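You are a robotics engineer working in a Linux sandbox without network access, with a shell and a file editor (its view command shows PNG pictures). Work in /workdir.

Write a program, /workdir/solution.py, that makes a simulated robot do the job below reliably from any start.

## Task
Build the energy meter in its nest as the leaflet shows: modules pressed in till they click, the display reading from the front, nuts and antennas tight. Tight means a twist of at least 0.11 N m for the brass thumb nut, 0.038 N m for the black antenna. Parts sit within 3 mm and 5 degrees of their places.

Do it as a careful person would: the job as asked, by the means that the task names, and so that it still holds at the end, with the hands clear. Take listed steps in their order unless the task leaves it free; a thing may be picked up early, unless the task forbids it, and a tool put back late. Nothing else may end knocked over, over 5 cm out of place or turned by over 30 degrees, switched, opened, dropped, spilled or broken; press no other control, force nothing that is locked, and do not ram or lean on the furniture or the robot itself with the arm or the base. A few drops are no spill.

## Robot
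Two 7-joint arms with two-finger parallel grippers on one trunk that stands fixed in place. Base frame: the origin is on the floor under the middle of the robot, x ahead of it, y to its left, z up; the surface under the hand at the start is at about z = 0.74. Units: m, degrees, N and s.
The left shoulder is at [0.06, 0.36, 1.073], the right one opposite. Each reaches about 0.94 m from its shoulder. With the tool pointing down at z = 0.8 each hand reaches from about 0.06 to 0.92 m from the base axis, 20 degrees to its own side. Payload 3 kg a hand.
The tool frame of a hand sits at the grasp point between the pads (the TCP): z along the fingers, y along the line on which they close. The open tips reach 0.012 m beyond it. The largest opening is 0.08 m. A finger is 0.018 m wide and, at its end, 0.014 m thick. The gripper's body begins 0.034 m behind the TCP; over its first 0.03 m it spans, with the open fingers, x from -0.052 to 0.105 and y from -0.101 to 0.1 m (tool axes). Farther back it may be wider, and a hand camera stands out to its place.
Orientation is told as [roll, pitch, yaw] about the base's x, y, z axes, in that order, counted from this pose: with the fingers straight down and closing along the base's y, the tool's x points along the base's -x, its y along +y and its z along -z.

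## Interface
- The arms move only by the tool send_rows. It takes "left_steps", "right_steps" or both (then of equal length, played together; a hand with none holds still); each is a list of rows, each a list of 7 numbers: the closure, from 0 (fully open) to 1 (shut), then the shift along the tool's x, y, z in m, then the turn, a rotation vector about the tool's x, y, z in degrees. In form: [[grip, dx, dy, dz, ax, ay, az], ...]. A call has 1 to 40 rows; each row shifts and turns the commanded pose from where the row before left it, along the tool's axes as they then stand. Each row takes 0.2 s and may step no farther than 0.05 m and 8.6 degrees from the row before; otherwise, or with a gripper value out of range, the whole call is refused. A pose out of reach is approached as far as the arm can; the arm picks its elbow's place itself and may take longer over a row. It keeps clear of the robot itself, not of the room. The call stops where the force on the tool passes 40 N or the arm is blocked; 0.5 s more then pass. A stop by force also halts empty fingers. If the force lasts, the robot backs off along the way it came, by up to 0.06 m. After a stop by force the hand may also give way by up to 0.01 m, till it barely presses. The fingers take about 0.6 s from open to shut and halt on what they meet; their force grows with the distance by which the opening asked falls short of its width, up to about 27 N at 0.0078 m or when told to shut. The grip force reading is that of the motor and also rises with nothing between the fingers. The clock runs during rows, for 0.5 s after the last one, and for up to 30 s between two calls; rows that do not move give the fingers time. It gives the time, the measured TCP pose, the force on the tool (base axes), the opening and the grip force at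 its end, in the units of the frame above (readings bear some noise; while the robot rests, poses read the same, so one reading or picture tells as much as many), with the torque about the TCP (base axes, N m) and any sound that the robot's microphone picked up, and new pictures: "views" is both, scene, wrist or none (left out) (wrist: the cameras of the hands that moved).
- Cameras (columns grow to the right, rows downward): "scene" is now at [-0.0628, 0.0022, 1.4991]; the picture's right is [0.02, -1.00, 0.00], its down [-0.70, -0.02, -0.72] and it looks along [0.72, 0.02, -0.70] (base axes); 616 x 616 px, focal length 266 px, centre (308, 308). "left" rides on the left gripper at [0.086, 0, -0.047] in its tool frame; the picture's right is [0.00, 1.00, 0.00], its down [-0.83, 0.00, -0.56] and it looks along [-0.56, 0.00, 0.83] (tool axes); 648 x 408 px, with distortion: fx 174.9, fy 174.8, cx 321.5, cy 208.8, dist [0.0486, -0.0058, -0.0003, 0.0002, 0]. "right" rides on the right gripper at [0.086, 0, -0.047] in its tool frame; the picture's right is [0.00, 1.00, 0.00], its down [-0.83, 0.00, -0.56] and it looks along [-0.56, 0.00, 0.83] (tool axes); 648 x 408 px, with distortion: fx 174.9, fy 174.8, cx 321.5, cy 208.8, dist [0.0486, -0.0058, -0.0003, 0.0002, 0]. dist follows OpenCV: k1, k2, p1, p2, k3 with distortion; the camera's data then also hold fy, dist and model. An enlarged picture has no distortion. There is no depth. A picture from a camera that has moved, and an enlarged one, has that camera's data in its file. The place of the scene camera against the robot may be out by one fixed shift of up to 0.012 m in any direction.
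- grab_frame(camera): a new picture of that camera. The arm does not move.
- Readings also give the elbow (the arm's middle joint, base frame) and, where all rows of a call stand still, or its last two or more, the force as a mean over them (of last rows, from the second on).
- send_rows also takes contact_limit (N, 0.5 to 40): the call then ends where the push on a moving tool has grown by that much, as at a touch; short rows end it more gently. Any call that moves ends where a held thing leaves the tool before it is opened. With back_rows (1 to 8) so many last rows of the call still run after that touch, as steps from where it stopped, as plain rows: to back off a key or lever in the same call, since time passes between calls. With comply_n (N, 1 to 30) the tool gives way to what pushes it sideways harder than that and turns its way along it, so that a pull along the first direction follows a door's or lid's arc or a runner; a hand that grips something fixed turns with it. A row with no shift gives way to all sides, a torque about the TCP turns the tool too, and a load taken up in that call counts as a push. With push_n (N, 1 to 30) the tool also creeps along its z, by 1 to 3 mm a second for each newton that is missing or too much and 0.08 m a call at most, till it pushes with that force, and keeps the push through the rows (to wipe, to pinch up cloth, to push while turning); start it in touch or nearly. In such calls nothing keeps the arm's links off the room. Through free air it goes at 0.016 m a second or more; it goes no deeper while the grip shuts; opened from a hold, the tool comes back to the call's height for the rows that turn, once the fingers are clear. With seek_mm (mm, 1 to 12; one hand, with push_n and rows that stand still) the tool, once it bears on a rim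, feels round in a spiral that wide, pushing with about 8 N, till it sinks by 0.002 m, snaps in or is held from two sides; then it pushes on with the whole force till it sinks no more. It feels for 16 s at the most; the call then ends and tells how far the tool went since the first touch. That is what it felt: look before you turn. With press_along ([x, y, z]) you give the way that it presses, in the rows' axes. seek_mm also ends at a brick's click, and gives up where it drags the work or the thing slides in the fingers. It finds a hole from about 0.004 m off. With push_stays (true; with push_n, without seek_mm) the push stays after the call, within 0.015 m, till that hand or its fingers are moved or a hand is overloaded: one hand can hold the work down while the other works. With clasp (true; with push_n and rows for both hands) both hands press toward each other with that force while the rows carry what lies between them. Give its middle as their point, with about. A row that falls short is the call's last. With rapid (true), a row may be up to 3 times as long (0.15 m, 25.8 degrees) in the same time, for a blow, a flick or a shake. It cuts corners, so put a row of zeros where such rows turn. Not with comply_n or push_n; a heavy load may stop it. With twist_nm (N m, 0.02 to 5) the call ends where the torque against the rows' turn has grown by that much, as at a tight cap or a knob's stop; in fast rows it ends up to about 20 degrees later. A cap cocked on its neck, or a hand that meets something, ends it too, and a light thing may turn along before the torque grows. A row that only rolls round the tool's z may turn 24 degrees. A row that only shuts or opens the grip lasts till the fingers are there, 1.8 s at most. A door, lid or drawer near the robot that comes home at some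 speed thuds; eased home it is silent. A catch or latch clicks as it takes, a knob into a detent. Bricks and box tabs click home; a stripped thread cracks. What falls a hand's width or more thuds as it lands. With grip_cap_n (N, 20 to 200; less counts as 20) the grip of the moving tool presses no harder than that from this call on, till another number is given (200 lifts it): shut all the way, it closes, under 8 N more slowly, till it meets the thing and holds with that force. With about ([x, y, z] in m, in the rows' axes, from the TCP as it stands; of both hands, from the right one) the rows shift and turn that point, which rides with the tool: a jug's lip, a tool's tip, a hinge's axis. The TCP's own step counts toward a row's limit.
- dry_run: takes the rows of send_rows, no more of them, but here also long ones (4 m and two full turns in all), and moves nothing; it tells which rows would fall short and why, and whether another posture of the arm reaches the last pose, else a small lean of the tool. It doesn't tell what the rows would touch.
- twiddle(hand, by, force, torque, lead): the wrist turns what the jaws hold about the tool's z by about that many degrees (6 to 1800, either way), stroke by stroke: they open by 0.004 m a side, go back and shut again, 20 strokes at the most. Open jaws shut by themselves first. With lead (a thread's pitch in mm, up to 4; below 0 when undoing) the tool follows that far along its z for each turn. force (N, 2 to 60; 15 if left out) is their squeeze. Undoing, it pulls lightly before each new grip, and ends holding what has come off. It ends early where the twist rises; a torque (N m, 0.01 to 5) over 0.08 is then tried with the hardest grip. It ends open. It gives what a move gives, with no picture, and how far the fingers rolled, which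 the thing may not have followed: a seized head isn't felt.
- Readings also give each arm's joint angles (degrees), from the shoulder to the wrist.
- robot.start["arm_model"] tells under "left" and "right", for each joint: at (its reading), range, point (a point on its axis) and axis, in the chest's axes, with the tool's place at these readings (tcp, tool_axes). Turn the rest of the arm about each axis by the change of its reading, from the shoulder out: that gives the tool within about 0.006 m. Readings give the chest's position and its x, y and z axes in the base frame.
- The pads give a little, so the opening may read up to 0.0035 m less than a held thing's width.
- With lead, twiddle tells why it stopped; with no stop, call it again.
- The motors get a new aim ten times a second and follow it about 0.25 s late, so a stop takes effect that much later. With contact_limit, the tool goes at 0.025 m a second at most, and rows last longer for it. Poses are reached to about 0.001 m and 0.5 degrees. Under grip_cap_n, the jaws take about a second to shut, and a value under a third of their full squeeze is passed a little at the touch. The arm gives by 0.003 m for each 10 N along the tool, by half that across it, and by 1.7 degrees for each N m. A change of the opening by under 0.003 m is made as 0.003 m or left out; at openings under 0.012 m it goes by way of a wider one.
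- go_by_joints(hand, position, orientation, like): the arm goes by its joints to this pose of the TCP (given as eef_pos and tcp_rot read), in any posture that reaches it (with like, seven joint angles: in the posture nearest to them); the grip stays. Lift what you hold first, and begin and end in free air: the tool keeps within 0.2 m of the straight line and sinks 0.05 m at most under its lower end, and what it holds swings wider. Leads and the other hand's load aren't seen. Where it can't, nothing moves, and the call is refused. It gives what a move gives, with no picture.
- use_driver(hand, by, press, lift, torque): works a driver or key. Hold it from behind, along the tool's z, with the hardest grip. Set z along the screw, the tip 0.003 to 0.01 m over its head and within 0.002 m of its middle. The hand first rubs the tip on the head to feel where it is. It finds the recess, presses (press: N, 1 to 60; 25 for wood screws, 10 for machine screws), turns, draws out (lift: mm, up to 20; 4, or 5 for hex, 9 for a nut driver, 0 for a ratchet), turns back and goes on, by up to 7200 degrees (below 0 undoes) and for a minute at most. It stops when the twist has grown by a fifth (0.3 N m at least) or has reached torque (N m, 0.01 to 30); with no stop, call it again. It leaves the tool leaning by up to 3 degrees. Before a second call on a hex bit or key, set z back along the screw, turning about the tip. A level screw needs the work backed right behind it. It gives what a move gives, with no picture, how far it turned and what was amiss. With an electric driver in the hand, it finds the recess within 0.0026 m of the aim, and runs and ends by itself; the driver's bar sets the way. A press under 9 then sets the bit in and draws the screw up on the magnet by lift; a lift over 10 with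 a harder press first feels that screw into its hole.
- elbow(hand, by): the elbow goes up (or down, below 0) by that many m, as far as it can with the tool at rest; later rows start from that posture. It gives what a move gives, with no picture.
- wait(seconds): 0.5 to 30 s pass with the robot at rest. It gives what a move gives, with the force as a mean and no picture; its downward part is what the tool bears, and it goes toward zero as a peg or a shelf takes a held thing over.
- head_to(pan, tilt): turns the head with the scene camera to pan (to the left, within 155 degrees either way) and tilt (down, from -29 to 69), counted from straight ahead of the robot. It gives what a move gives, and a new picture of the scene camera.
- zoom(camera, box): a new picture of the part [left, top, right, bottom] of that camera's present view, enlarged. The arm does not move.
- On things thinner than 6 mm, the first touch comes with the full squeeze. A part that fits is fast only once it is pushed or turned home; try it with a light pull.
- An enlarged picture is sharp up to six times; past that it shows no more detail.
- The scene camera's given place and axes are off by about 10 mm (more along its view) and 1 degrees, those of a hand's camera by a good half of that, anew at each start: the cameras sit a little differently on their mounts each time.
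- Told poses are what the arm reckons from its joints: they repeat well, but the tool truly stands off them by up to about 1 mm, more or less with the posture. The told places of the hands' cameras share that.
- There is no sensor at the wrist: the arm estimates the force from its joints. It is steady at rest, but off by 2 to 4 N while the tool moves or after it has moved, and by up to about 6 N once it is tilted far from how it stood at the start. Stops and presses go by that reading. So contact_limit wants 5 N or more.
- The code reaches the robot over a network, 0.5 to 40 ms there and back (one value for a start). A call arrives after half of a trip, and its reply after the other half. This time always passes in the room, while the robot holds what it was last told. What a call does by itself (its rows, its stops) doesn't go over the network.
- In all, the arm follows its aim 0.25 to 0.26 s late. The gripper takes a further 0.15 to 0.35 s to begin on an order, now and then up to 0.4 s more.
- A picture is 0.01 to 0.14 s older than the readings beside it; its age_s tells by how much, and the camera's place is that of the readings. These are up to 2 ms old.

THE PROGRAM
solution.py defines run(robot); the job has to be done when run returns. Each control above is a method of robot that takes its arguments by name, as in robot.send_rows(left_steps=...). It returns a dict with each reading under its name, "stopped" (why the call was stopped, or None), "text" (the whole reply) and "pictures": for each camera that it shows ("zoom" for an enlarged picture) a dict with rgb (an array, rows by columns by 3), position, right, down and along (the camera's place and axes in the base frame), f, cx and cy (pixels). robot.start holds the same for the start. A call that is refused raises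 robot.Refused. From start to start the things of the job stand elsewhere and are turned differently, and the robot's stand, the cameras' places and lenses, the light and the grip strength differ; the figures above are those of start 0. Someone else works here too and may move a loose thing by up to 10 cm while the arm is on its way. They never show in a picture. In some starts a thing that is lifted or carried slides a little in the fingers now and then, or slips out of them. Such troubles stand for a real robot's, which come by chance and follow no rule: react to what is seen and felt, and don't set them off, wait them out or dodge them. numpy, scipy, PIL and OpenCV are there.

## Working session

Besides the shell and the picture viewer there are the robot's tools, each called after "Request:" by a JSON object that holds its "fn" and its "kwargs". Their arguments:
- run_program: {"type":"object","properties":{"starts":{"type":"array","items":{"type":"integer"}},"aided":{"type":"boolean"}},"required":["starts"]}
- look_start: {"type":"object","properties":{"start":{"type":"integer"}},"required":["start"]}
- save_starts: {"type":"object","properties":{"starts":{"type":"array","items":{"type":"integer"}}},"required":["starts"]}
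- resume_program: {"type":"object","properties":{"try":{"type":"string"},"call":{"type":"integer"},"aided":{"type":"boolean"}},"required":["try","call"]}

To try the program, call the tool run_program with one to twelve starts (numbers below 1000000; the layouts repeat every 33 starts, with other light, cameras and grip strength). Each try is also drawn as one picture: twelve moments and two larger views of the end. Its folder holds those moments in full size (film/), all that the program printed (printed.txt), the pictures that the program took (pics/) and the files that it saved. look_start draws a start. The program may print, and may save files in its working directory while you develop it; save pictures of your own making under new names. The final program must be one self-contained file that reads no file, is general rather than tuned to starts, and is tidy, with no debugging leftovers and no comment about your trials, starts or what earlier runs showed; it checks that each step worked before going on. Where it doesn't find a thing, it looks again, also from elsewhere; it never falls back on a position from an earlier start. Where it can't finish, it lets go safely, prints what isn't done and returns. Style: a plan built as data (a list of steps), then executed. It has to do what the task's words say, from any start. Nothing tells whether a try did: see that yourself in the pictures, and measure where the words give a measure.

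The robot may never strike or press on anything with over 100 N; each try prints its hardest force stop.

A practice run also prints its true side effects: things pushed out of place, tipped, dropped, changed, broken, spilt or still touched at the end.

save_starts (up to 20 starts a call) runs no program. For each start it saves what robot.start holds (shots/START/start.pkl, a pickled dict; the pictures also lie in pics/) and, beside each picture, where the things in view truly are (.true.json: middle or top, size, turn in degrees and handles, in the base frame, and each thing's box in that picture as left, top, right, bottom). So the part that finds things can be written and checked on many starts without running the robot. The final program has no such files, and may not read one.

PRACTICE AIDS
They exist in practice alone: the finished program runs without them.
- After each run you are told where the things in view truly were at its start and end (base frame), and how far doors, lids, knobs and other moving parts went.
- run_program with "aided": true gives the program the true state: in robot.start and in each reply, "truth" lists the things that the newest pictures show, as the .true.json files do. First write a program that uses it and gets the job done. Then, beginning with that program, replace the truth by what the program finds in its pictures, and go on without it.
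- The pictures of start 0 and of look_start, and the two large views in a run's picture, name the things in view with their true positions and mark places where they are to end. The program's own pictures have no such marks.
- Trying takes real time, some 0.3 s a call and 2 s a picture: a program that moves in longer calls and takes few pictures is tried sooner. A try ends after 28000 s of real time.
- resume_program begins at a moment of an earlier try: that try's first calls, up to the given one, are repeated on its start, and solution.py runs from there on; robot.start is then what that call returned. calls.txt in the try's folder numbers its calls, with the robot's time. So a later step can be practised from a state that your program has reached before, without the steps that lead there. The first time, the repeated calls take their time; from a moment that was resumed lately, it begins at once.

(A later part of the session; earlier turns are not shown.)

```bash
cd /workdir/dev; wc -l src/*.py; cat src/80_job.py
```

```text
   110 src/10_frames.py
    52 src/15_solids.py
   261 src/20_pictures.py
   279 src/30_arm.py
   175 src/40_parts.py
    80 src/45_bench.py
   257 src/50_finding.py
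   193 src/60_planning.py
   297 src/70_workplace.py
   448 src/80_job.py
  2152 total
# ---------------------------------------------------------------- the job

@dataclass
class Step:
    """What is done with a part: its place in the nest's frame, how far above that it first meets the meter, and its thread."""
    action: str
    kind: Kind = None
    at: tuple = None
    entry: float = 0.0
    torque: float = 0.0
    lead: float = 0.0
    turns: float = 0.0

    def __str__(self):
        return f"{self.action.replace('_', ' ')} {self.kind.name if self.kind else ''}".strip()


PLAN = [
    Step("take_bearings"),
    Step("survey"),
    Step("set_aside", ANTENNA),
    Step("lay", POWER, (0, 0, 6.4), 52.2),
    Step("press", SUPPLY, (-54, 0, 14.4), 4.5),
    *(Step("press", TRANSFORMER, (x, 0, 15.9), 4.5) for x in (-22, 2, 26)),
    *(Step("lay", SPACER, (*stud, 18.4), 50.6) for stud in STUDS),
    Step("lay", LOGIC, (0, 0, 32), 26.6),
    Step("press", DISPLAY, (-48, 0, 38.5), 4.5),
    Step("press", RADIO, (22, 0, 38.2), 4.5),
    Step("lay", COVER, (-15, 0, 50), 25),
    *(Step("screw", NUT, (*stud, 56.5), 7, 0.11, 0.8, 6) for stud in STUDS),
    *(Step("screw", ANTENNA, (*post, 74), 5.5, 0.038, 0.7, 3) for post in POSTS),
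]
STAGES = spots((-205, -265, -325), np.arange(-240, 241, 60), 0)
ASIDE = spots(np.arange(-350, -159, 20), np.arange(-460, 461, 20), 0)
NEAR_ENOUGH = 156.0  # along the bench's x: a small part that lies here is just clear of the mat
PROBES = [shift(x, y) for x, y in ((0, 0), (0, 0), (0, -1.1), (0, 1.1), (-1.1, 0), (1.1, 0), (-1, -1), (1, 1), (-1, 1), (1, -1))]
HOVER = 40.0
TRIES = 14


class Job(Workplace):
    """Carries out the steps of the plan."""

    def strain_over(self, places):
        """How hard it is for the better arm to take something that stands at each of the places."""
        return np.min([arm.strain(np.array([tool_pose(place + 30 * UP) for place in places])) for arm in self.sighted], axis=0)

    def stages(self, part):
        """Free places on the front of the table: first those that are near, roomy, easy to reach and well away from the edge."""
        places = apply(self.bench, STAGES)
        room, margin = free_room(places, self.obstacles(part)[2:]), STAGES[:, 0] - TABLE_EDGE
        cost = (np.linalg.norm(places - part.pose[:3, 3], axis=1) - 4 * room - 6 * np.minimum(margin, 150)
                + 1000 * np.maximum(self.strain_over(places) - 0.8, 0))
        free = (room > part.kind.radius + (5 if part.kind.flat else 25)) & (margin > part.kind.radius)
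        return [places[i] for i in np.argsort(cost) if free[i]]

    def choose(self, kind):
        """The loose part of a kind that stands most in the way, unless it is harder to get at than another."""
        if self.missing(kind):
            self.search(kind)
        parts = [part for part in self.loose if part.kind is kind]
        if not parts:
            raise Trouble(f"no {kind.name} is to be seen")
        return min(parts, key=lambda part: (part.setbacks, np.linalg.norm(part.pose[:3, 3] - self.nest[:3, 3])))

    def fetch(self, part, target, fitting):
        """Take a part so that it can be put at the target, if need be by setting it down and taking it anew."""
        for _ in range(9):
            self.inspect(part)
            move = self.next_move(part, target, fitting)
            if move and self.reach_for(part, move):
                self.take(part, move)
                if move.last:
                    return
                self.set_down(move.goal)
        raise Trouble(f"the {part.kind.name} does not come to lie right")

    def next_move(self, part, target, fitting):
        """The next move of a part toward the target; None where another part had to be put out of the way first."""
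        def exact(*but):
            return plan_move(self.arms, part.kind, part.pose, target, fitting, stages, self.obstacles(part, *but))

        def rough(*but):
            return plan_rough_move(self.arms, part.kind, part.pose, stages, self.obstacles(part, *but))

        def distance(other):
            return min(np.linalg.norm((other.pose - pose)[:3, 3]) for pose in (part.pose, target)) - other.kind.radius

        def good(move):
            return move and move.cost < np.inf and not (far and move.arm.strain(part.pose @ move.grasp[None])[0] > 1)

        stages = self.stages(part)[:6]
        small = not part.kind.flat and part.kind is not ANTENNA
        far = small and apply(inv(self.bench), part.pose[:3, 3])[0] > NEAR_ENOUGH + 25
        near = sorted((other for other in self.loose if other is not part and not other.setbacks and distance(other) < 110), key=distance)[:4]
        for plan in (exact, rough):
            if good(move := plan()):
                return move
            part.setbacks += 1
            for others in [[other] for other in near] + [near] * (len(near) > 1):
                if good(plan(*others)):
                    return self.put_aside(others[0])
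        self.forgive()
        if far or small and self.attempt > 1:
            self.rake(part)
        raise Trouble(f"no hand gets at the {part.kind.name} where it was")

    def rake(self, part):
        """Draw a part that no hand gets at nearer, with the foot of an antenna."""
        floor, rod = self.ground().under(part.pose[:3, 3]), self.choose(ANTENNA)
        length = np.clip(apply(inv(self.bench), floor)[0] - NEAR_ENOUGH, 25, 70) + 4
        strokes = np.array([-length * (self.bench @ turn("z", a))[:3, 0] for a in (0, 10, -10, 20, -20, 30, -30)])
        strokes = strokes[np.argsort(-free_room(floor + strokes, self.obstacles(part)[2:]), kind="stable")]
        self.fetch(rod, shift(*floor + (-220, 0, 110)), True)
        arm = self.move.arm
        arm.settle()
        self.check_hold()
        stroke, start = plan_stroke(arm, self.move.grasp, part.solid, floor, strokes, self.obstacles(part))
        self.travel(arm, raised(start, 30))
        arm.feel(start, 8)
        arm.feel(shift(*stroke) @ arm.aim, 8)
        arm.go(raised(arm.aim, 30), step=10)
        self.loose.remove(part)
        self.last_seen[part.kind] = floor + stroke
        self.set_down(rod.pose)

    def reach_for(self, part, move):
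        """Bring the open fingers over a part; whether it lies the way that the move was planned for."""
        arm, planned = move.arm, part.pose
        arm.opening = min(move.width + 2 * ROOM, FULL_GAP)
        for pose in (move.goal, part.pose):
            self.way(arm, pose @ move.grasp)
        self.travel(arm, raised(part.pose @ move.grasp, HOVER))
        arm.settle()
        if not arm.blind:
            self.look_again(arm, part)
        return np.all(np.array(apart(planned, part.pose)) < (10 if part.kind.flat else 5, 8))

    def take(self, part, move):
        arm, tool, part.views = move.arm, part.pose @ move.grasp, []
        arm.go(raised(tool, HOVER - 3))
        touched = arm.feel(tool, 9)
        if arm.pose[2, 3] - tool[2, 3] > (2 if touched else 4):
            arm.shunned.append(tool)
            raise Trouble(f"the fingers do not get down to the {part.kind.name}")
        if touched:
            arm.go(raised(arm.pose, 0.8))
        arm.settle()
        move.grasp = move.grasp @ shift(*apply(inv(tool), arm.pose[:3, 3]) * [1, 0, 1])
        arm.grip(0, rows=3)
        self.held, self.move = part, move
        if not self.holds():
            arm.shunned.append(tool)
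            raise Trouble(f"the fingers missed the {part.kind.name}")
        move.begun = part.kind in (NUT, ANTENNA) and move.last and within(move.goal @ box(3, 3, 10), part.pose[:3, 3])
        if not move.begun:
            arm.go(raised(arm.aim, 25), step=10)
        if not move.rough and not -4 < arm.gap - move.width < 1.5:
            move.rough = True
            raise Trouble(f"the {part.kind.name} sits askew in the fingers")

    def holds(self):
        return self.move.arm.gap > 3

    def check_grip(self):
        if not self.holds():
            raise Trouble(f"the {self.held.kind.name} has slipped from the fingers")

    def check_hold(self):
        """Find how the held part sits in the fingers; the picture that shows it."""
        arm, part = self.move.arm, self.held
        self.check_grip()
        view = self.picture(arm, corners(arm.pose @ inv(self.move.grasp) @ box(*(np.abs(part.kind.hull).max(0) + 7))))
        fit = held_pose(part.look, view, view.tool @ inv(self.move.grasp))
        if fit.share < 0.25:
            self.move.rough = True
            raise Trouble(f"the {part.kind.name} sits askew in the fingers")
        self.move.grasp = inv(fit.pose) @ view.tool
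        return view

    def release(self):
        arm, part = self.move.arm, self.held
        part.pose = arm.pose @ inv(self.move.grasp)
        self.held = None
        arm.grip(min(max(self.move.width, arm.gap) + 2 * ROOM, FULL_GAP), rows=3)
        arm.go(raised(arm.aim, 25), step=10)

    def set_down(self, goal):
        move = self.move
        self.travel(move.arm, raised(goal @ move.grasp, 20))
        move.arm.settle()
        if not move.rough:
            self.check_hold()
        move.arm.feel(raised(goal @ move.grasp, -3 if move.rough else -0.8), 6, step=2)
        self.check_grip()
        self.release()

    def put_back(self):
        """Lay the held part on a stage, the way up that it lay when it was taken, or else back where it lay."""
        part, move = self.held, self.move
        goals = np.array([resting(part.kind, spin @ squared(part.kind, part.pose), floor) @ inv(squared(part.kind, part.pose)) @ part.pose
                          for floor in self.stages(part) for spin in SPINS[::2]] + [part.pose])
        costs = hand_costs([move.arm], goals @ move.grasp, np.full(len(goals), move.width + 2 * ROOM), self.obstacles())[0]
        costs[-1] = 99
        self.set_down(goals[np.argmin(costs + np.arange(len(goals)) / 120)])

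    def set_aside(self, step):
        """Stand the antennas well away from everything else, for near the nest they block the hands."""
        while np.linalg.norm((part := self.choose(step.kind)).pose[:3, 3] - self.nest[:3, 3]) < 150:
            self.put_aside(part)

    def put_aside(self, part):
        """Bring a part to a free place that is within reach, and far from the stages and from parts of other kinds."""
        places, room = apply(self.bench, ASIDE), max(part.kind.radius + 6, 45)
        others = np.concatenate([[self.bench @ box((-330, 0), 150, 40)], *(other.solid for other in self.loose if other.kind is not part.kind)])
        cost = (900 * np.maximum(self.strain_over(places + 40 * UP) - 0.72, 0) - free_room(places, others) - 0.3 * np.abs(ASIDE[:, 1])
                + 40 * np.maximum(room - np.minimum(free_room(places, self.obstacles(part)[2:]), ASIDE[:, 0] - TABLE_EDGE), 0))
        self.fetch(part, resting(part.kind, turn("z", heading(part.pose)), places[cost.argmin()]), False)
        self.set_down(self.move.goal)

    def approaches(self, step):
        """Fetch a part and, a few times over, hold it just above its place; each time, the tool's pose at which it is home."""
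        base = Part(NEST, self.nest)
        if step.action == "press" or step.kind is ANTENNA:
            base = [part for part in self.fitted if part.kind in (POWER, LOGIC)][-1]
        self.fetch(self.choose(step.kind), self.nest @ shift(*step.at), True)
        for _ in range(3):
            home = self.align(step, base)
            yield home
            self.move.arm.go(raised(home, step.entry + 5), step=10)
        raise Trouble(f"the {step.kind.name} does not go into its place")

    def align(self, step, base):
        """Bring the held part over its place on the base, by pictures of both; the tool's pose at which it is home."""
        move, arm, pose, views = self.move, self.move.arm, base.pose, []
        place, whole = inv(base.pose) @ move.goal, box(97, 34, (0, 57 * (base.kind is NEST)))
        if move.begun:
            return raised(arm.pose, (move.goal - self.held.pose)[2, 3])

        def noted(view):
            view.screen = np.concatenate([view.screen, view.tool @ inv(move.grasp) @ step.kind.solid])
            return view

        if step.kind.flat:
            self.travel(arm, shift(*self.bench[:3, :3] @ (-110, 0, step.entry + 20)) @ move.goal @ move.grasp)
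            arm.settle()
            self.check_hold()
            views.append(noted(self.picture(arm, corners(pose @ whole))))
        for _ in range(3):
            self.travel(arm, raised(pose @ place @ move.grasp, step.entry + 6))
            arm.settle()
            seen = [noted(self.check_hold())] + (views or [noted(self.picture(arm, corners(pose @ whole)))])
            pose = fit_pose(seen, seen_edges(base.kind.edges), base.pose, [1.5, 1.5, 1, 0.1, 0.1, 0.5], (2.5, 1.5, 1, 0.6, 0.4)).pose
            home = pose @ place @ move.grasp
            if angle(home[:3, 2], -UP) > 4 or step.kind.round and np.linalg.norm((home - pose @ place)[:2, 3]) > 2:
                raise Trouble(f"the {step.kind.name} has turned in the fingers")
            if apart(arm.pose, raised(home, step.entry + 6))[0] < 3:
                break
        arm.go(raised(home, step.entry + 4))
        arm.settle()
        return home

    def over(self, home):
        """How far the working hand is above the pose at which its part is home."""
        return self.move.arm.pose[2, 3] - home[2, 3]

    def count_in(self, part):
        part.pose = self.move.goal
        self.loose.remove(part)
        self.fitted.append(part)

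    def check_place(self, part):
        """See that a part lies in its place: from where the hand is, and failing that from other sides."""
        arm, part.pose = self.move.arm, self.move.goal
        arm.settle()
        for yaw in (None, 0, 120):
            if yaw is not None:
                arm = self.visit(self.handiest(part.pose[:3, 3]), part.pose[:3, 3], 130 + part.kind.radius, yaw, 28, part)
            fit = refine(part.look, self.close_up(arm, part), part.pose)
            if fit.share > SEEN / 2 and (max(apart(fit.pose, part.pose)) < 3.5 or not part.kind.flat):
                return
        raise Trouble(f"the {part.kind.name} is not seen in its place")

    def lay(self, step):
        """Lower a part over the studs till it rests on what is under it."""
        if self.missing(step.kind) and self.slid_home(step):
            return
        for home in self.approaches(step):
            arm, part = self.move.arm, self.held
            if self.thread(step, home):
                for _ in range(4):
                    arm.feel(raised(arm.aim, home[2, 3] - 1 - arm.aim[2, 3]), 10)
                    arm.settle()
                    self.check_grip()
                    if self.over(home) < 2.5:
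                        self.release()
                        self.check_place(part)
                        return self.count_in(part)

    def slid_home(self, step):
        """Whether a missing part has slipped from the fingers into its place; a board that lies on the studs is noted as loose."""
        kind, place = step.kind, self.nest @ shift(*step.at)
        part, perched = Part(kind, place), raised(place, step.entry)
        self.regard(part, place[:3, 3], 40)
        fit = refine(kind, part.views[0], place)
        if fit.share > 1.6 * SEEN and apart(fit.pose, place)[0] < 3:
            self.fitted.append(part)
        elif kind.flat:
            fit = refine(kind, part.views[0], Matcher(kind, part.views[0], perched[:3, 3], 24).match(perched).pose)
            if fit.share > 1.6 * SEEN:
                part.pose = fit.pose
                self.loose.append(part)
        return part in self.fitted

    def thread(self, step, home):
        """Bring the held part down over the tips of the studs, after each catch a little to another side; whether it went on."""
        arm, grasp = self.move.arm, self.move.grasp
        for _ in range(4):
            aim = PROBES[self.catches % len(PROBES)] @ home
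            if self.catches:
                arm.go(raised(aim, step.entry + 4))
            arm.feel(raised(aim, step.entry - 5), 10, step=1.5)
            arm.settle()
            caught = self.over(home) > step.entry - 3
            if caught or step.kind.flat:
                self.check_hold()
            swung = apart(grasp, self.move.grasp)[1] > 2
            if not caught and not swung:
                return True
            self.catches += 1
            if swung:
                break
            arm.go(raised(arm.aim, 4))
        return False

    def press(self, step):
        """Press a module into its socket till it clicks: in the fingers, and failing that with their tips."""
        for home in self.approaches(step):
            arm, part = self.move.arm, self.held
            arm.clicked = False
            arm.feel(home, 7, step=1)
            arm.push(28, seek_mm=3)
            self.check_grip()
            if arm.clicked or self.over(home) < 2:
                self.release()
                if not arm.clicked:
                    self.press_top(arm, part)
                return self.count_in(part)

    def press_top(self, arm, part):
        top = raised(part.pose, part.kind.hull[:, 2].max() + TIP)[:3, 3]
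        touching = tool_pose(top, tool_angles(arm.aim)[0])
        arm.opening = 2
        arm.go(raised(touching, 8), step=4)
        arm.feel(raised(touching, -3), 7, step=1.5)
        arm.push(30)
        arm.go(raised(arm.aim, 25), step=10)
        if not arm.clicked:
            raise Trouble(f"the {part.kind.name} does not click")

    def screw(self, step):
        """Set a nut or an antenna on its thread and turn it till it is tight."""
        for home in self.approaches(step):
            arm, part = self.move.arm, self.held
            arm.feel(home, 5, step=1)
            arm.push(8, seek_mm=2)
            self.check_grip()
            if self.move.begun or self.over(home) < step.entry - 0.6:
                self.held, part.pose = None, arm.pose @ inv(self.move.grasp)
                rolled = self.tighten(step, part, home)
                if self.move.begun or rolled > 0.6 * 360 * step.turns:
                    arm.rise(25)
                    return self.count_in(part)
                arm.twist(-rolled - 720, 1.4 * step.torque, -step.lead)
                arm.grip(0, rows=3)
                self.held = part

    def tighten(self, step, part, home):
        """Turn a part till it has stood up to its torque twice running; how far the fingers rolled."""
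        arm = self.move.arm
        start, rolled, stops = arm.pose[:3, 3], 0, 0
        for _ in range(10):
            seated = stops or rolled > 360 * (step.turns + 1)
            turned, tight = arm.twist(300 if seated else 900, (1.2 if seated else 1.4) * step.torque, step.lead)
            if arm.gap < self.move.width:
                self.lose(part, start)
                raise Trouble(f"the {part.kind.name} has fallen off its thread")
            rolled, stops = rolled + turned, stops + 1 if tight else 0
            if stops == 2:
                return rolled
            height = max(start[2] - step.lead * rolled / 360, home[2, 3])
            arm.play(arm.path([tool_pose((*start[:2], height), tool_angles(arm.aim)[0])], 10))
        raise Failure(f"the {step.kind.name} does not get tight")

    def recover(self):
        """Lift the hands clear, and lay down what is still held."""
        for part in self.loose:
            part.views = []
        for arm in self.arms:
            if not arm.parked:
                arm.settle()
                if self.held and arm is self.move.arm and not self.holds():
                    self.lose(self.held, arm.pose[:3, 3])
                if self.held and self.move.begun:
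                    self.release()
                arm.rise(np.clip(TABLE_HEIGHT + 120 - arm.aim[2, 3], 5, 60))
        if self.held:
            self.put_back()

    def forgive(self):
        for arm in self.arms:
            arm.shunned.clear()

    def carry_out(self, step):
        """Do a step, and after trouble try it again; whether it got done."""
        self.forgive()
        self.catches = 0
        for self.attempt in range(TRIES):
            try:
                if self.attempt:
                    self.recover()
                getattr(self, step.action)(*[step] * bool(step.kind))
                return True
            except Exception as trouble:
                print(f"{step}: {trouble}")
                if isinstance(trouble, Failure):
                    break
        return False

    def withdraw(self):
        """Leave the work with empty hands; what can't be put back is lowered till it touches something."""
        for attempt in range(0 if self.bench is None else 4):
            try:
                if self.held and attempt > 1:
                    self.move.arm.feel(raised(self.move.arm.aim, TABLE_HEIGHT - self.move.arm.aim[2, 3]), 6)
                    self.release()
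                if attempt or self.held:
                    self.recover()
                return self.park()
            except Exception as trouble:
                print(f"withdraw: {trouble}")


def run(robot):
    job = Job(robot)
    undone = list(itertools.dropwhile(job.carry_out, PLAN))
    job.withdraw()
    print("Not done: " + ", ".join(map(str, undone)) if undone else "The meter is built.")
```

```bash
cd /workdir/dev; cat src/70_workplace.py; cat st.py
```

```text
# ---------------------------------------------------------------- keeping track of the workplace

SEEN = 0.24  # the least match at which a picture is taken to show a part
CLEAR = 0.52  # the least match at which one picture is enough to tell how a small part lies
STOCK = {POWER: 1, LOGIC: 1, COVER: 1, TRANSFORMER: 3, NUT: 4, ANTENNA: 2, SUPPLY: 1, DISPLAY: 1, RADIO: 1, SPACER: 4}


class Part:
    """A part's pose and its latest close pictures; belief holds, for each of its guises, the evidence that it lies so."""

    def __init__(self, kind, pose):
        self.kind, self.frame = kind, pose
        self.belief = np.zeros(len(kind.guises))
        self.views, self.setbacks = [], 0

    @property
    def pose(self):
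        return self.frame @ self.kind.guises[self.belief.argmax()]

    @pose.setter
    def pose(self, pose):
        self.frame = pose @ inv(self.kind.guises[self.belief.argmax()])

    @property
    def solid(self):
        return self.pose @ self.kind.solid

    @property
    def sure(self):
        return len(self.belief) == 1 or np.diff(np.sort(self.belief))[-1] > 0.3

    @property
    def look(self):
        """The kind with all the edges that the part is known to show."""
        return MARKED.get(self.kind, self.kind) if self.sure else self.kind

    def found_at(self, pose):
        """Take a new pose; what is known of the mark is kept if the part has not moved."""
        nearest = min((pose @ guise @ alike for guise in self.kind.guises for alike in self.kind.alike),
                      key=lambda variant: apart(variant, self.pose)[1])
        if self.kind.round:
            nearest = nearest @ turn("z", rotvec(inv(nearest) @ self.pose)[2])
        distance, turned = apart(nearest, self.pose)
        if distance < 8 and turned < 20:
            self.pose = nearest
        else:
            self.frame, self.belief = pose, 0 * self.belief
        if self.kind is TRANSFORMER:
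            self.belief += [0.25 * (abs((self.frame @ guise)[:3, 2] @ pose[:3, 2]) > 0.7) for guise in self.kind.guises]

    def read_mark(self, *views):
        if self.kind.mark is not None:
            self.belief += [sum(mark_evidence(self.kind, view, self.frame @ guise) for view in views) for guise in self.kind.guises]


class Workplace:
    """Knows where the bench and the parts are, and moves the arms among them."""

    def __init__(self, robot):
        self.arms = [Arm(robot, "left"), Arm(robot, "right")]
        self.sighted = [arm for arm in self.arms if not arm.blind]
        self.head = Camera(robot, "scene")
        self.loose, self.fitted, self.last_seen = [], [], {}
        self.attempt = self.catches = 0
        self.held = self.move = None
        self.bench, self.leaflet = None, LEAFLET_ON_BENCH

    @property
    def nest(self):
        return self.bench @ NEST_ON_BENCH

    def obstacles(self, *but):
        parts = [part.solid for part in self.loose + self.fitted if part not in (*but, self.held)]
        return np.concatenate([self.bench @ FIXTURES, self.bench @ self.leaflet @ LEAFLET, self.nest @ NEST.solid, *parts])

    def ground(self, but=None):
        solids = [part.solid for part in self.fitted + [part for part in self.loose if part.kind.flat and part is not but]]
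        return Ground(self.bench, self.nest @ NEST.solid[:1], *solids)

    def missing(self, kind):
        return STOCK[kind] - sum(part.kind is kind for part in self.loose + self.fitted)

    def lose(self, part, place):
        """Strike a part that is not where it should be off the list, and note where to look for it."""
        self.loose = [other for other in self.loose if other is not part]
        self.last_seen[part.kind] = self.ground().under(place)
        self.held = None

    def way(self, arm, goal):
        """A clear way to the goal for an arm's tool that stands up to a dry run; the other arm makes room first."""
        for other in self.arms:
            if other is not arm and not other.parked and goal is not arm.park:
                self.travel(other, other.park)
        load = [inv(self.move.grasp) @ self.held.kind.solid] if self.held and arm is self.move.arm else []
        lowest = self.bench[2, 3] + 110 if apart(arm.aim, goal)[0] > 120 and not load else 0
        for attempt in range(2):
            if attempt:
                arm.unwind()
            for way in routes(arm, goal, np.concatenate([HAND, fingers(arm.gap), *load]), self.obstacles(), lowest):
                if arm.manages(way):
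                    return way
        arm.shunned.append(goal)
        raise Trouble(f"the {arm.name} arm has no way to its goal")

    def travel(self, arm, goal):
        distance, turned = apart(arm.aim, goal)
        if distance > 4 or turned > 2:
            arm.go(*self.way(arm, goal), step=30 if self.held else 45)
            arm.straighten()
        elif distance > 0.05 or turned > 0.05:
            arm.go(goal)

    def park(self):
        for arm in self.arms:
            self.travel(arm, arm.park)

    def picture(self, arm, points, but=None):
        """A picture of the points from an arm's camera, with all that may hide them."""
        view = arm.look(points)
        view.screen = np.concatenate([view.screen, self.obstacles(but)[2:]])
        return view

    def visit(self, arms, point, distance, yaw, slant, but=None, earlier=()):
        """Bring a camera to where it sees the point, and from another side than the earlier views; the arm that carries it."""
        arm, pose = viewpoint(arms, point, distance, yaw, slant, self.obstacles(but), earlier)
        self.travel(arm, pose)
        arm.settle()
        return arm

    def take_bearings(self):
        """Calibrate the cameras, and find the mat, the nest and the leaflet."""
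        for arm in self.arms:
            arm.retire()
        for arm in self.sighted:
            arm.go(tool_pose((520, arm.side * 200, 1000), 0, 30))
            arm.calibrate()
            arm.retire()
        seen = self.find_mat()
        self.bench = shift(*seen[:2, 3], TABLE_HEIGHT) @ turn("z", heading(seen))
        self.bench = self.find_nest(self.sighted[0], 60, 330, -90, 20, 0.02)[1] @ inv(NEST_ON_BENCH)
        mean = np.mean([self.true_up(arm) for arm in self.sighted], axis=0)
        self.bench = shift(*mean[:3, 3]) @ turn("z", heading(mean))
        told = camera_pose(self.head.lens)
        self.head.error = inv(told) @ self.bench @ inv(seen) @ told

    def find_mat(self):
        """The pose of the bench as the head's camera sees it."""
        _, whole = self.head.zoom(np.zeros(2), self.head.size)
        hsv = cv2.cvtColor(whole.rgb * np.float32(0.6 / np.median(whole.rgb, axis=(0, 1))), cv2.COLOR_RGB2HSV)
        labels, _ = ndimage.label(colour((195, 235), (0.3, 0.75))(hsv))
        rows, columns = np.nonzero(labels == np.bincount(labels.ravel())[1:].argmax() + 1)
        centre, sides, yaw = cv2.minAreaRect(np.float32(whole.at_height(np.c_[columns, rows], TABLE_HEIGHT + 8)[:, :2]))
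        bench = shift(*centre, TABLE_HEIGHT) @ turn("z", wrap(yaw + 90 * (sides[0] > sides[1]), 180)) @ shift(-MAT[0, 3], 0, 0)
        _, view = self.head.zoom(*self.head.frame(camera_pose(self.head.lens), corners(bench @ box(190, 400, 0))))
        slid = [shift(*depth * unit(bench[:3, 3] - view.eye)) @ bench for depth in range(-90, 91, 15)]
        fit = best(fit_pose([view], seen_edges(bench_edges), start, [30, 30, 15, 1, 1, 2], (12, 8, 5, 3, 2, 2))
                   for pose in slid for start in likeliest(view, bench_edges, pose, 40, 5, np.arange(-3, 4))[:3])
        if fit.share < 0.5:
            raise Trouble("the mat is not to be seen")
        self.head.balance(view, apply(fit.pose, ON_MAT), MAT_COLOUR)
        return fit.pose

    def find_nest(self, arm, reach, distance, yaw, slant, tilt):
        """The poses of an arm's tool and of the nest, which lies within reach mm and tilt degrees of where it is taken to be."""
        self.visit([arm], self.nest[:3, 3], distance, yaw * arm.side, slant)
        view = arm.look(corners(self.nest @ box(105 + reach, 45 + reach, (0, 60))))
        fit = best(fit_pose([view], seen_edges(nest_edges), start, [5, 5, 3, 0.02, 0.02, 2], (5, 3, 2, 1.2, 0.8, 0.8))
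                   for start in likeliest(view, nest_edges, self.nest, reach, 2, (-2, 0, 2))[:6])
        if fit.share < 0.68:
            raise Trouble("the nest is not to be seen")
        arm.camera.balance(view, apply(fit.pose @ inv(NEST_ON_BENCH), ON_MAT), MAT_COLOUR)
        return view.tool, fit_pose([view], seen_edges(nest_edges), fit.pose, [3, 3, 3, tilt, tilt, 2], (1.2, 0.8, 0.6, 0.5)).pose

    def true_up(self, arm):
        """Turn a camera's mounting about the fingers till it shows the nest level and in one place from all sides; the bench's pose."""
        sights = [self.find_nest(arm, 12, 240, yaw, slant, 2) for yaw, slant in ((-90, 5), (-90, 45), (0, 45))]

        def nest(x):
            return shift(*x[3:6]) @ self.nest @ turn("z", x[6])

        def misfit(x):
            seen = [tool @ spin(x[:3]) @ inv(tool) @ pose for tool, pose in sights]
            return np.r_[x[:3] / 0.4, *(np.r_[(pose - nest(x))[:3, 3] / 0.4, rotvec(pose @ inv(nest(x))) / 0.2] for pose in seen)]

        x = least_squares(misfit, np.zeros(7), loss="soft_l1").x
        arm.camera.error = inv(arm.mount()) @ spin(x[:3]) @ arm.mount() @ arm.camera.error
        return nest(x) @ inv(NEST_ON_BENCH)

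    def overview(self):
        """A sharp picture of the whole table from the head's camera."""
        self.park()
        told = camera_pose(self.head.lens)
        tiles = [self.bench @ shift(x, y, 0) @ box(185, 165, 0) for x, y, _ in spots((-210, 140), (-290, 0, 290), 0)]
        return mosaic([self.head.zoom(*self.head.frame(told, corners(tile)))[1] for tile in tiles])

    def find_leaflet(self, view):
        fit = best(fit_pose([view], seen_edges(leaflet_edges), start, [5, 5, 0.1, 0.02, 0.02, 1], (5, 3, 2, 2))
                   for start in likeliest(view, leaflet_edges, self.bench @ LEAFLET_ON_BENCH, 80, 4, np.arange(-7, 8))[:12])
        if fit.share < 0.45:
            raise Trouble("the leaflet is not to be seen")
        return fit.pose

    def survey(self):
        """Find the leaflet and all loose parts."""
        view, ground = self.overview(), Ground(self.bench)
        self.leaflet = inv(self.bench) @ self.find_leaflet(view)
        self.loose, places = [], blobs(view, ground)
        for kind, count in STOCK.items():
            self.loose += [Part(kind, fit.pose) for fit in detect(kind, view, ground, places, self.obstacles()[2:])[:count]]

    def lookouts(self, place):
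        """Pictures in which to search: round a place if one is given, then of all the table, from the head and from the hands."""
        def from_above(point, yaw, slant):
            arm = self.visit(self.handiest(point), point, 330, yaw, slant)
            return arm.look(corners(shift(*point) @ box(140, 140, 0)))

        if place is not None:
            yield from_above(place, 0, 15)
        yield self.overview()
        if place is not None:
            yield from_above(place, 150, 30)
        for point in apply(self.bench, spots((0, 220, -250), (-270, 0, 270), 0)):
            yield from_above(point, 0, 10)

    def search(self, kind):
        """Look for a missing part till one stands up to a close look; at first, none counts that would lie within another thing."""
        tried = [part.pose[:3, 3] for part in self.loose + self.fitted if part.kind is kind]
        taken = [shift(*place) @ box(8, 8, 8) for place in tried]
        if not kind.flat and self.attempt < 6:
            taken += [*raised(self.bench @ FIXTURES[:2], 2), self.nest @ NEST.solid[0]]
            taken += [some for part in self.loose + self.fitted for some in part.solid]
        for view in self.lookouts(self.last_seen.pop(kind, None)):
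            ground = self.ground()
            fits = [fit for fit in detect(kind, view, ground, blobs(view, ground), self.obstacles()[2:]) if fit.share > SEEN
                    and all(np.linalg.norm(np.cross(unit(fit.pose[:3, 3] - view.eye), place - view.eye)) > 8 for place in tried)]
            for fit in fits[:3]:
                part = Part(kind, fit.pose)
                if self.recognize(part) and not within(np.reshape(taken, (-1, 4, 4)), part.pose[:3, 3]):
                    self.loose.append(part)
                    return
                tried.append(fit.pose[:3, 3])

    def handiest(self, place):
        """The arms whose cameras work, first the one that gets to a place with more ease."""
        return sorted(self.sighted, key=lambda arm: arm.strain(tool_pose(place)[None])[0] - 0.001 * arm.side * place[1] + 0.4 * arm.parked)

    def regard(self, part, place, slant):
        """Take one more close picture of the place where a loose part is thought to be."""
        arm = self.visit(self.handiest(place), place, 130 + part.kind.radius, 70 * self.attempt, slant, part, part.views)
        part.views.append(self.picture(arm, corners(shift(*place) @ box(*3 * [0.8 * part.kind.radius + 14])), part))

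    def recognize(self, part):
        """Find a loose part's pose from close by, in doubt from two sides; whether it is there."""
        kind, ground, least = part.kind, self.ground(part), SEEN
        self.regard(part, part.pose[:3, 3], 45 if kind is ANTENNA else 28)
        fit = locate(kind, part.views[0], ground, part.pose[:3, 3], 14)
        if not kind.flat and (0.05 < fit.share < CLEAR or not ground.plain(fit.pose[:3, 3])):
            self.regard(part, fit.pose[:3, 3], 35)
            fit, least = triangulate(kind, part.views, fit.pose), 1.15 * SEEN
        if fit.share < least:
            return False
        part.found_at(fit.pose)
        part.read_mark(*part.views)
        part.pose = ground.settled(kind, part.pose)
        return True

    def inspect(self, part):
        """Find a loose part's pose, and the side with its mark."""
        if not part.views and not self.recognize(part):
            self.lose(part, part.pose[:3, 3])
            raise Trouble(f"the {part.kind.name} is not where it was seen")
        for i in np.argsort(-part.belief, kind="stable"):
            top, place = (part.frame @ part.kind.guises[i])[:3, 2], part.pose[:3, 3]
            if not part.sure and abs(top[2]) < 0.7:
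                yaw = np.degrees(np.arctan2(-top[1], -top[0]))
                self.look_again(self.visit(self.handiest(place), place, 130 + part.kind.radius, yaw, 52, part), part)

    def close_up(self, arm, part):
        return self.picture(arm, corners(part.pose @ box(*(np.abs(part.kind.hull).max(0) + 7))), part)

    def look_again(self, arm, part):
        """Improve what is known of a loose part by a picture from where the arm rests."""
        part.views = [*part.views[:2], view := self.close_up(arm, part)]
        fit = refine(part.look, view, part.pose)
        if doubt := SEEN / 3 < fit.share < CLEAR and not part.kind.flat:
            fit = triangulate(part.kind, part.views, part.pose)
        if fit.share < SEEN:
            self.lose(part, part.pose[:3, 3])
            raise Trouble(f"the {part.kind.name} has been moved")
        if doubt:
            part.found_at(fit.pose)
        else:
            part.pose = fit.pose
        part.read_mark(*part.views[0 if doubt else -1:])
        part.pose = self.ground(part).settled(part.kind, part.pose)


"""load a snapped job offline: from st import *; job=state('020_start6',3)"""
import pickle,lib,numpy as np
from lib import *
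np.set_printoptions(precision=2,suppress=True,linewidth=200)
KINDS={k:v for k,v in vars(lib).items() if isinstance(v,Kind)}; KINDS['PLATED']=MARKED[TRANSFORMER]
class U(pickle.Unpickler):
    def persistent_load(s,i): return None if i=='robot' else KINDS[i]
    def find_class(s,m,n): return getattr(lib,n) if n in ('Job','Arm','Camera','Part','Move') else super().find_class(m,n)
def state(run,i):
    job=U(open(f'/workdir/runs/{run}/state_{i}.pkl','rb')).load()[1]
    job.sighted=job.arms
    for a in job.arms: a.shunned=[]; a.blind=False
    if job.leaflet[2,2]<.95: job.leaflet=job.leaflet@turn('y',-27)
    for p in job.loose: p.setbacks=0; p.views=[]
    return job
def D(T): return f'{T[:3,3].round(1)} y{heading(T):.1f} t{angle(T[:3,2],UP):.1f}'
def DT(T): return f'{T[:3,3].round(1)} {tool_angles(T).round(1)}'
def why(job,tool,width,but=None):
    ob=job.obstacles(but)
    for name,sol in (('fingers',fingers(width+2*ROOM)),('hand',HAND)):
        c=[clearance((tool@sol)[None],o[None])[0] for o in ob]; i=int(np.argmin(c))
        print('   ',name,'%.1f'%c[i],'ob',i,ob[i][:3,3].round(0),np.linalg.norm(ob[i][:3,:3],axis=0).round(1),end='')
    print('  strain',[round(float(a.strain(tool[None])[0]),2) for a in job.arms])
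```

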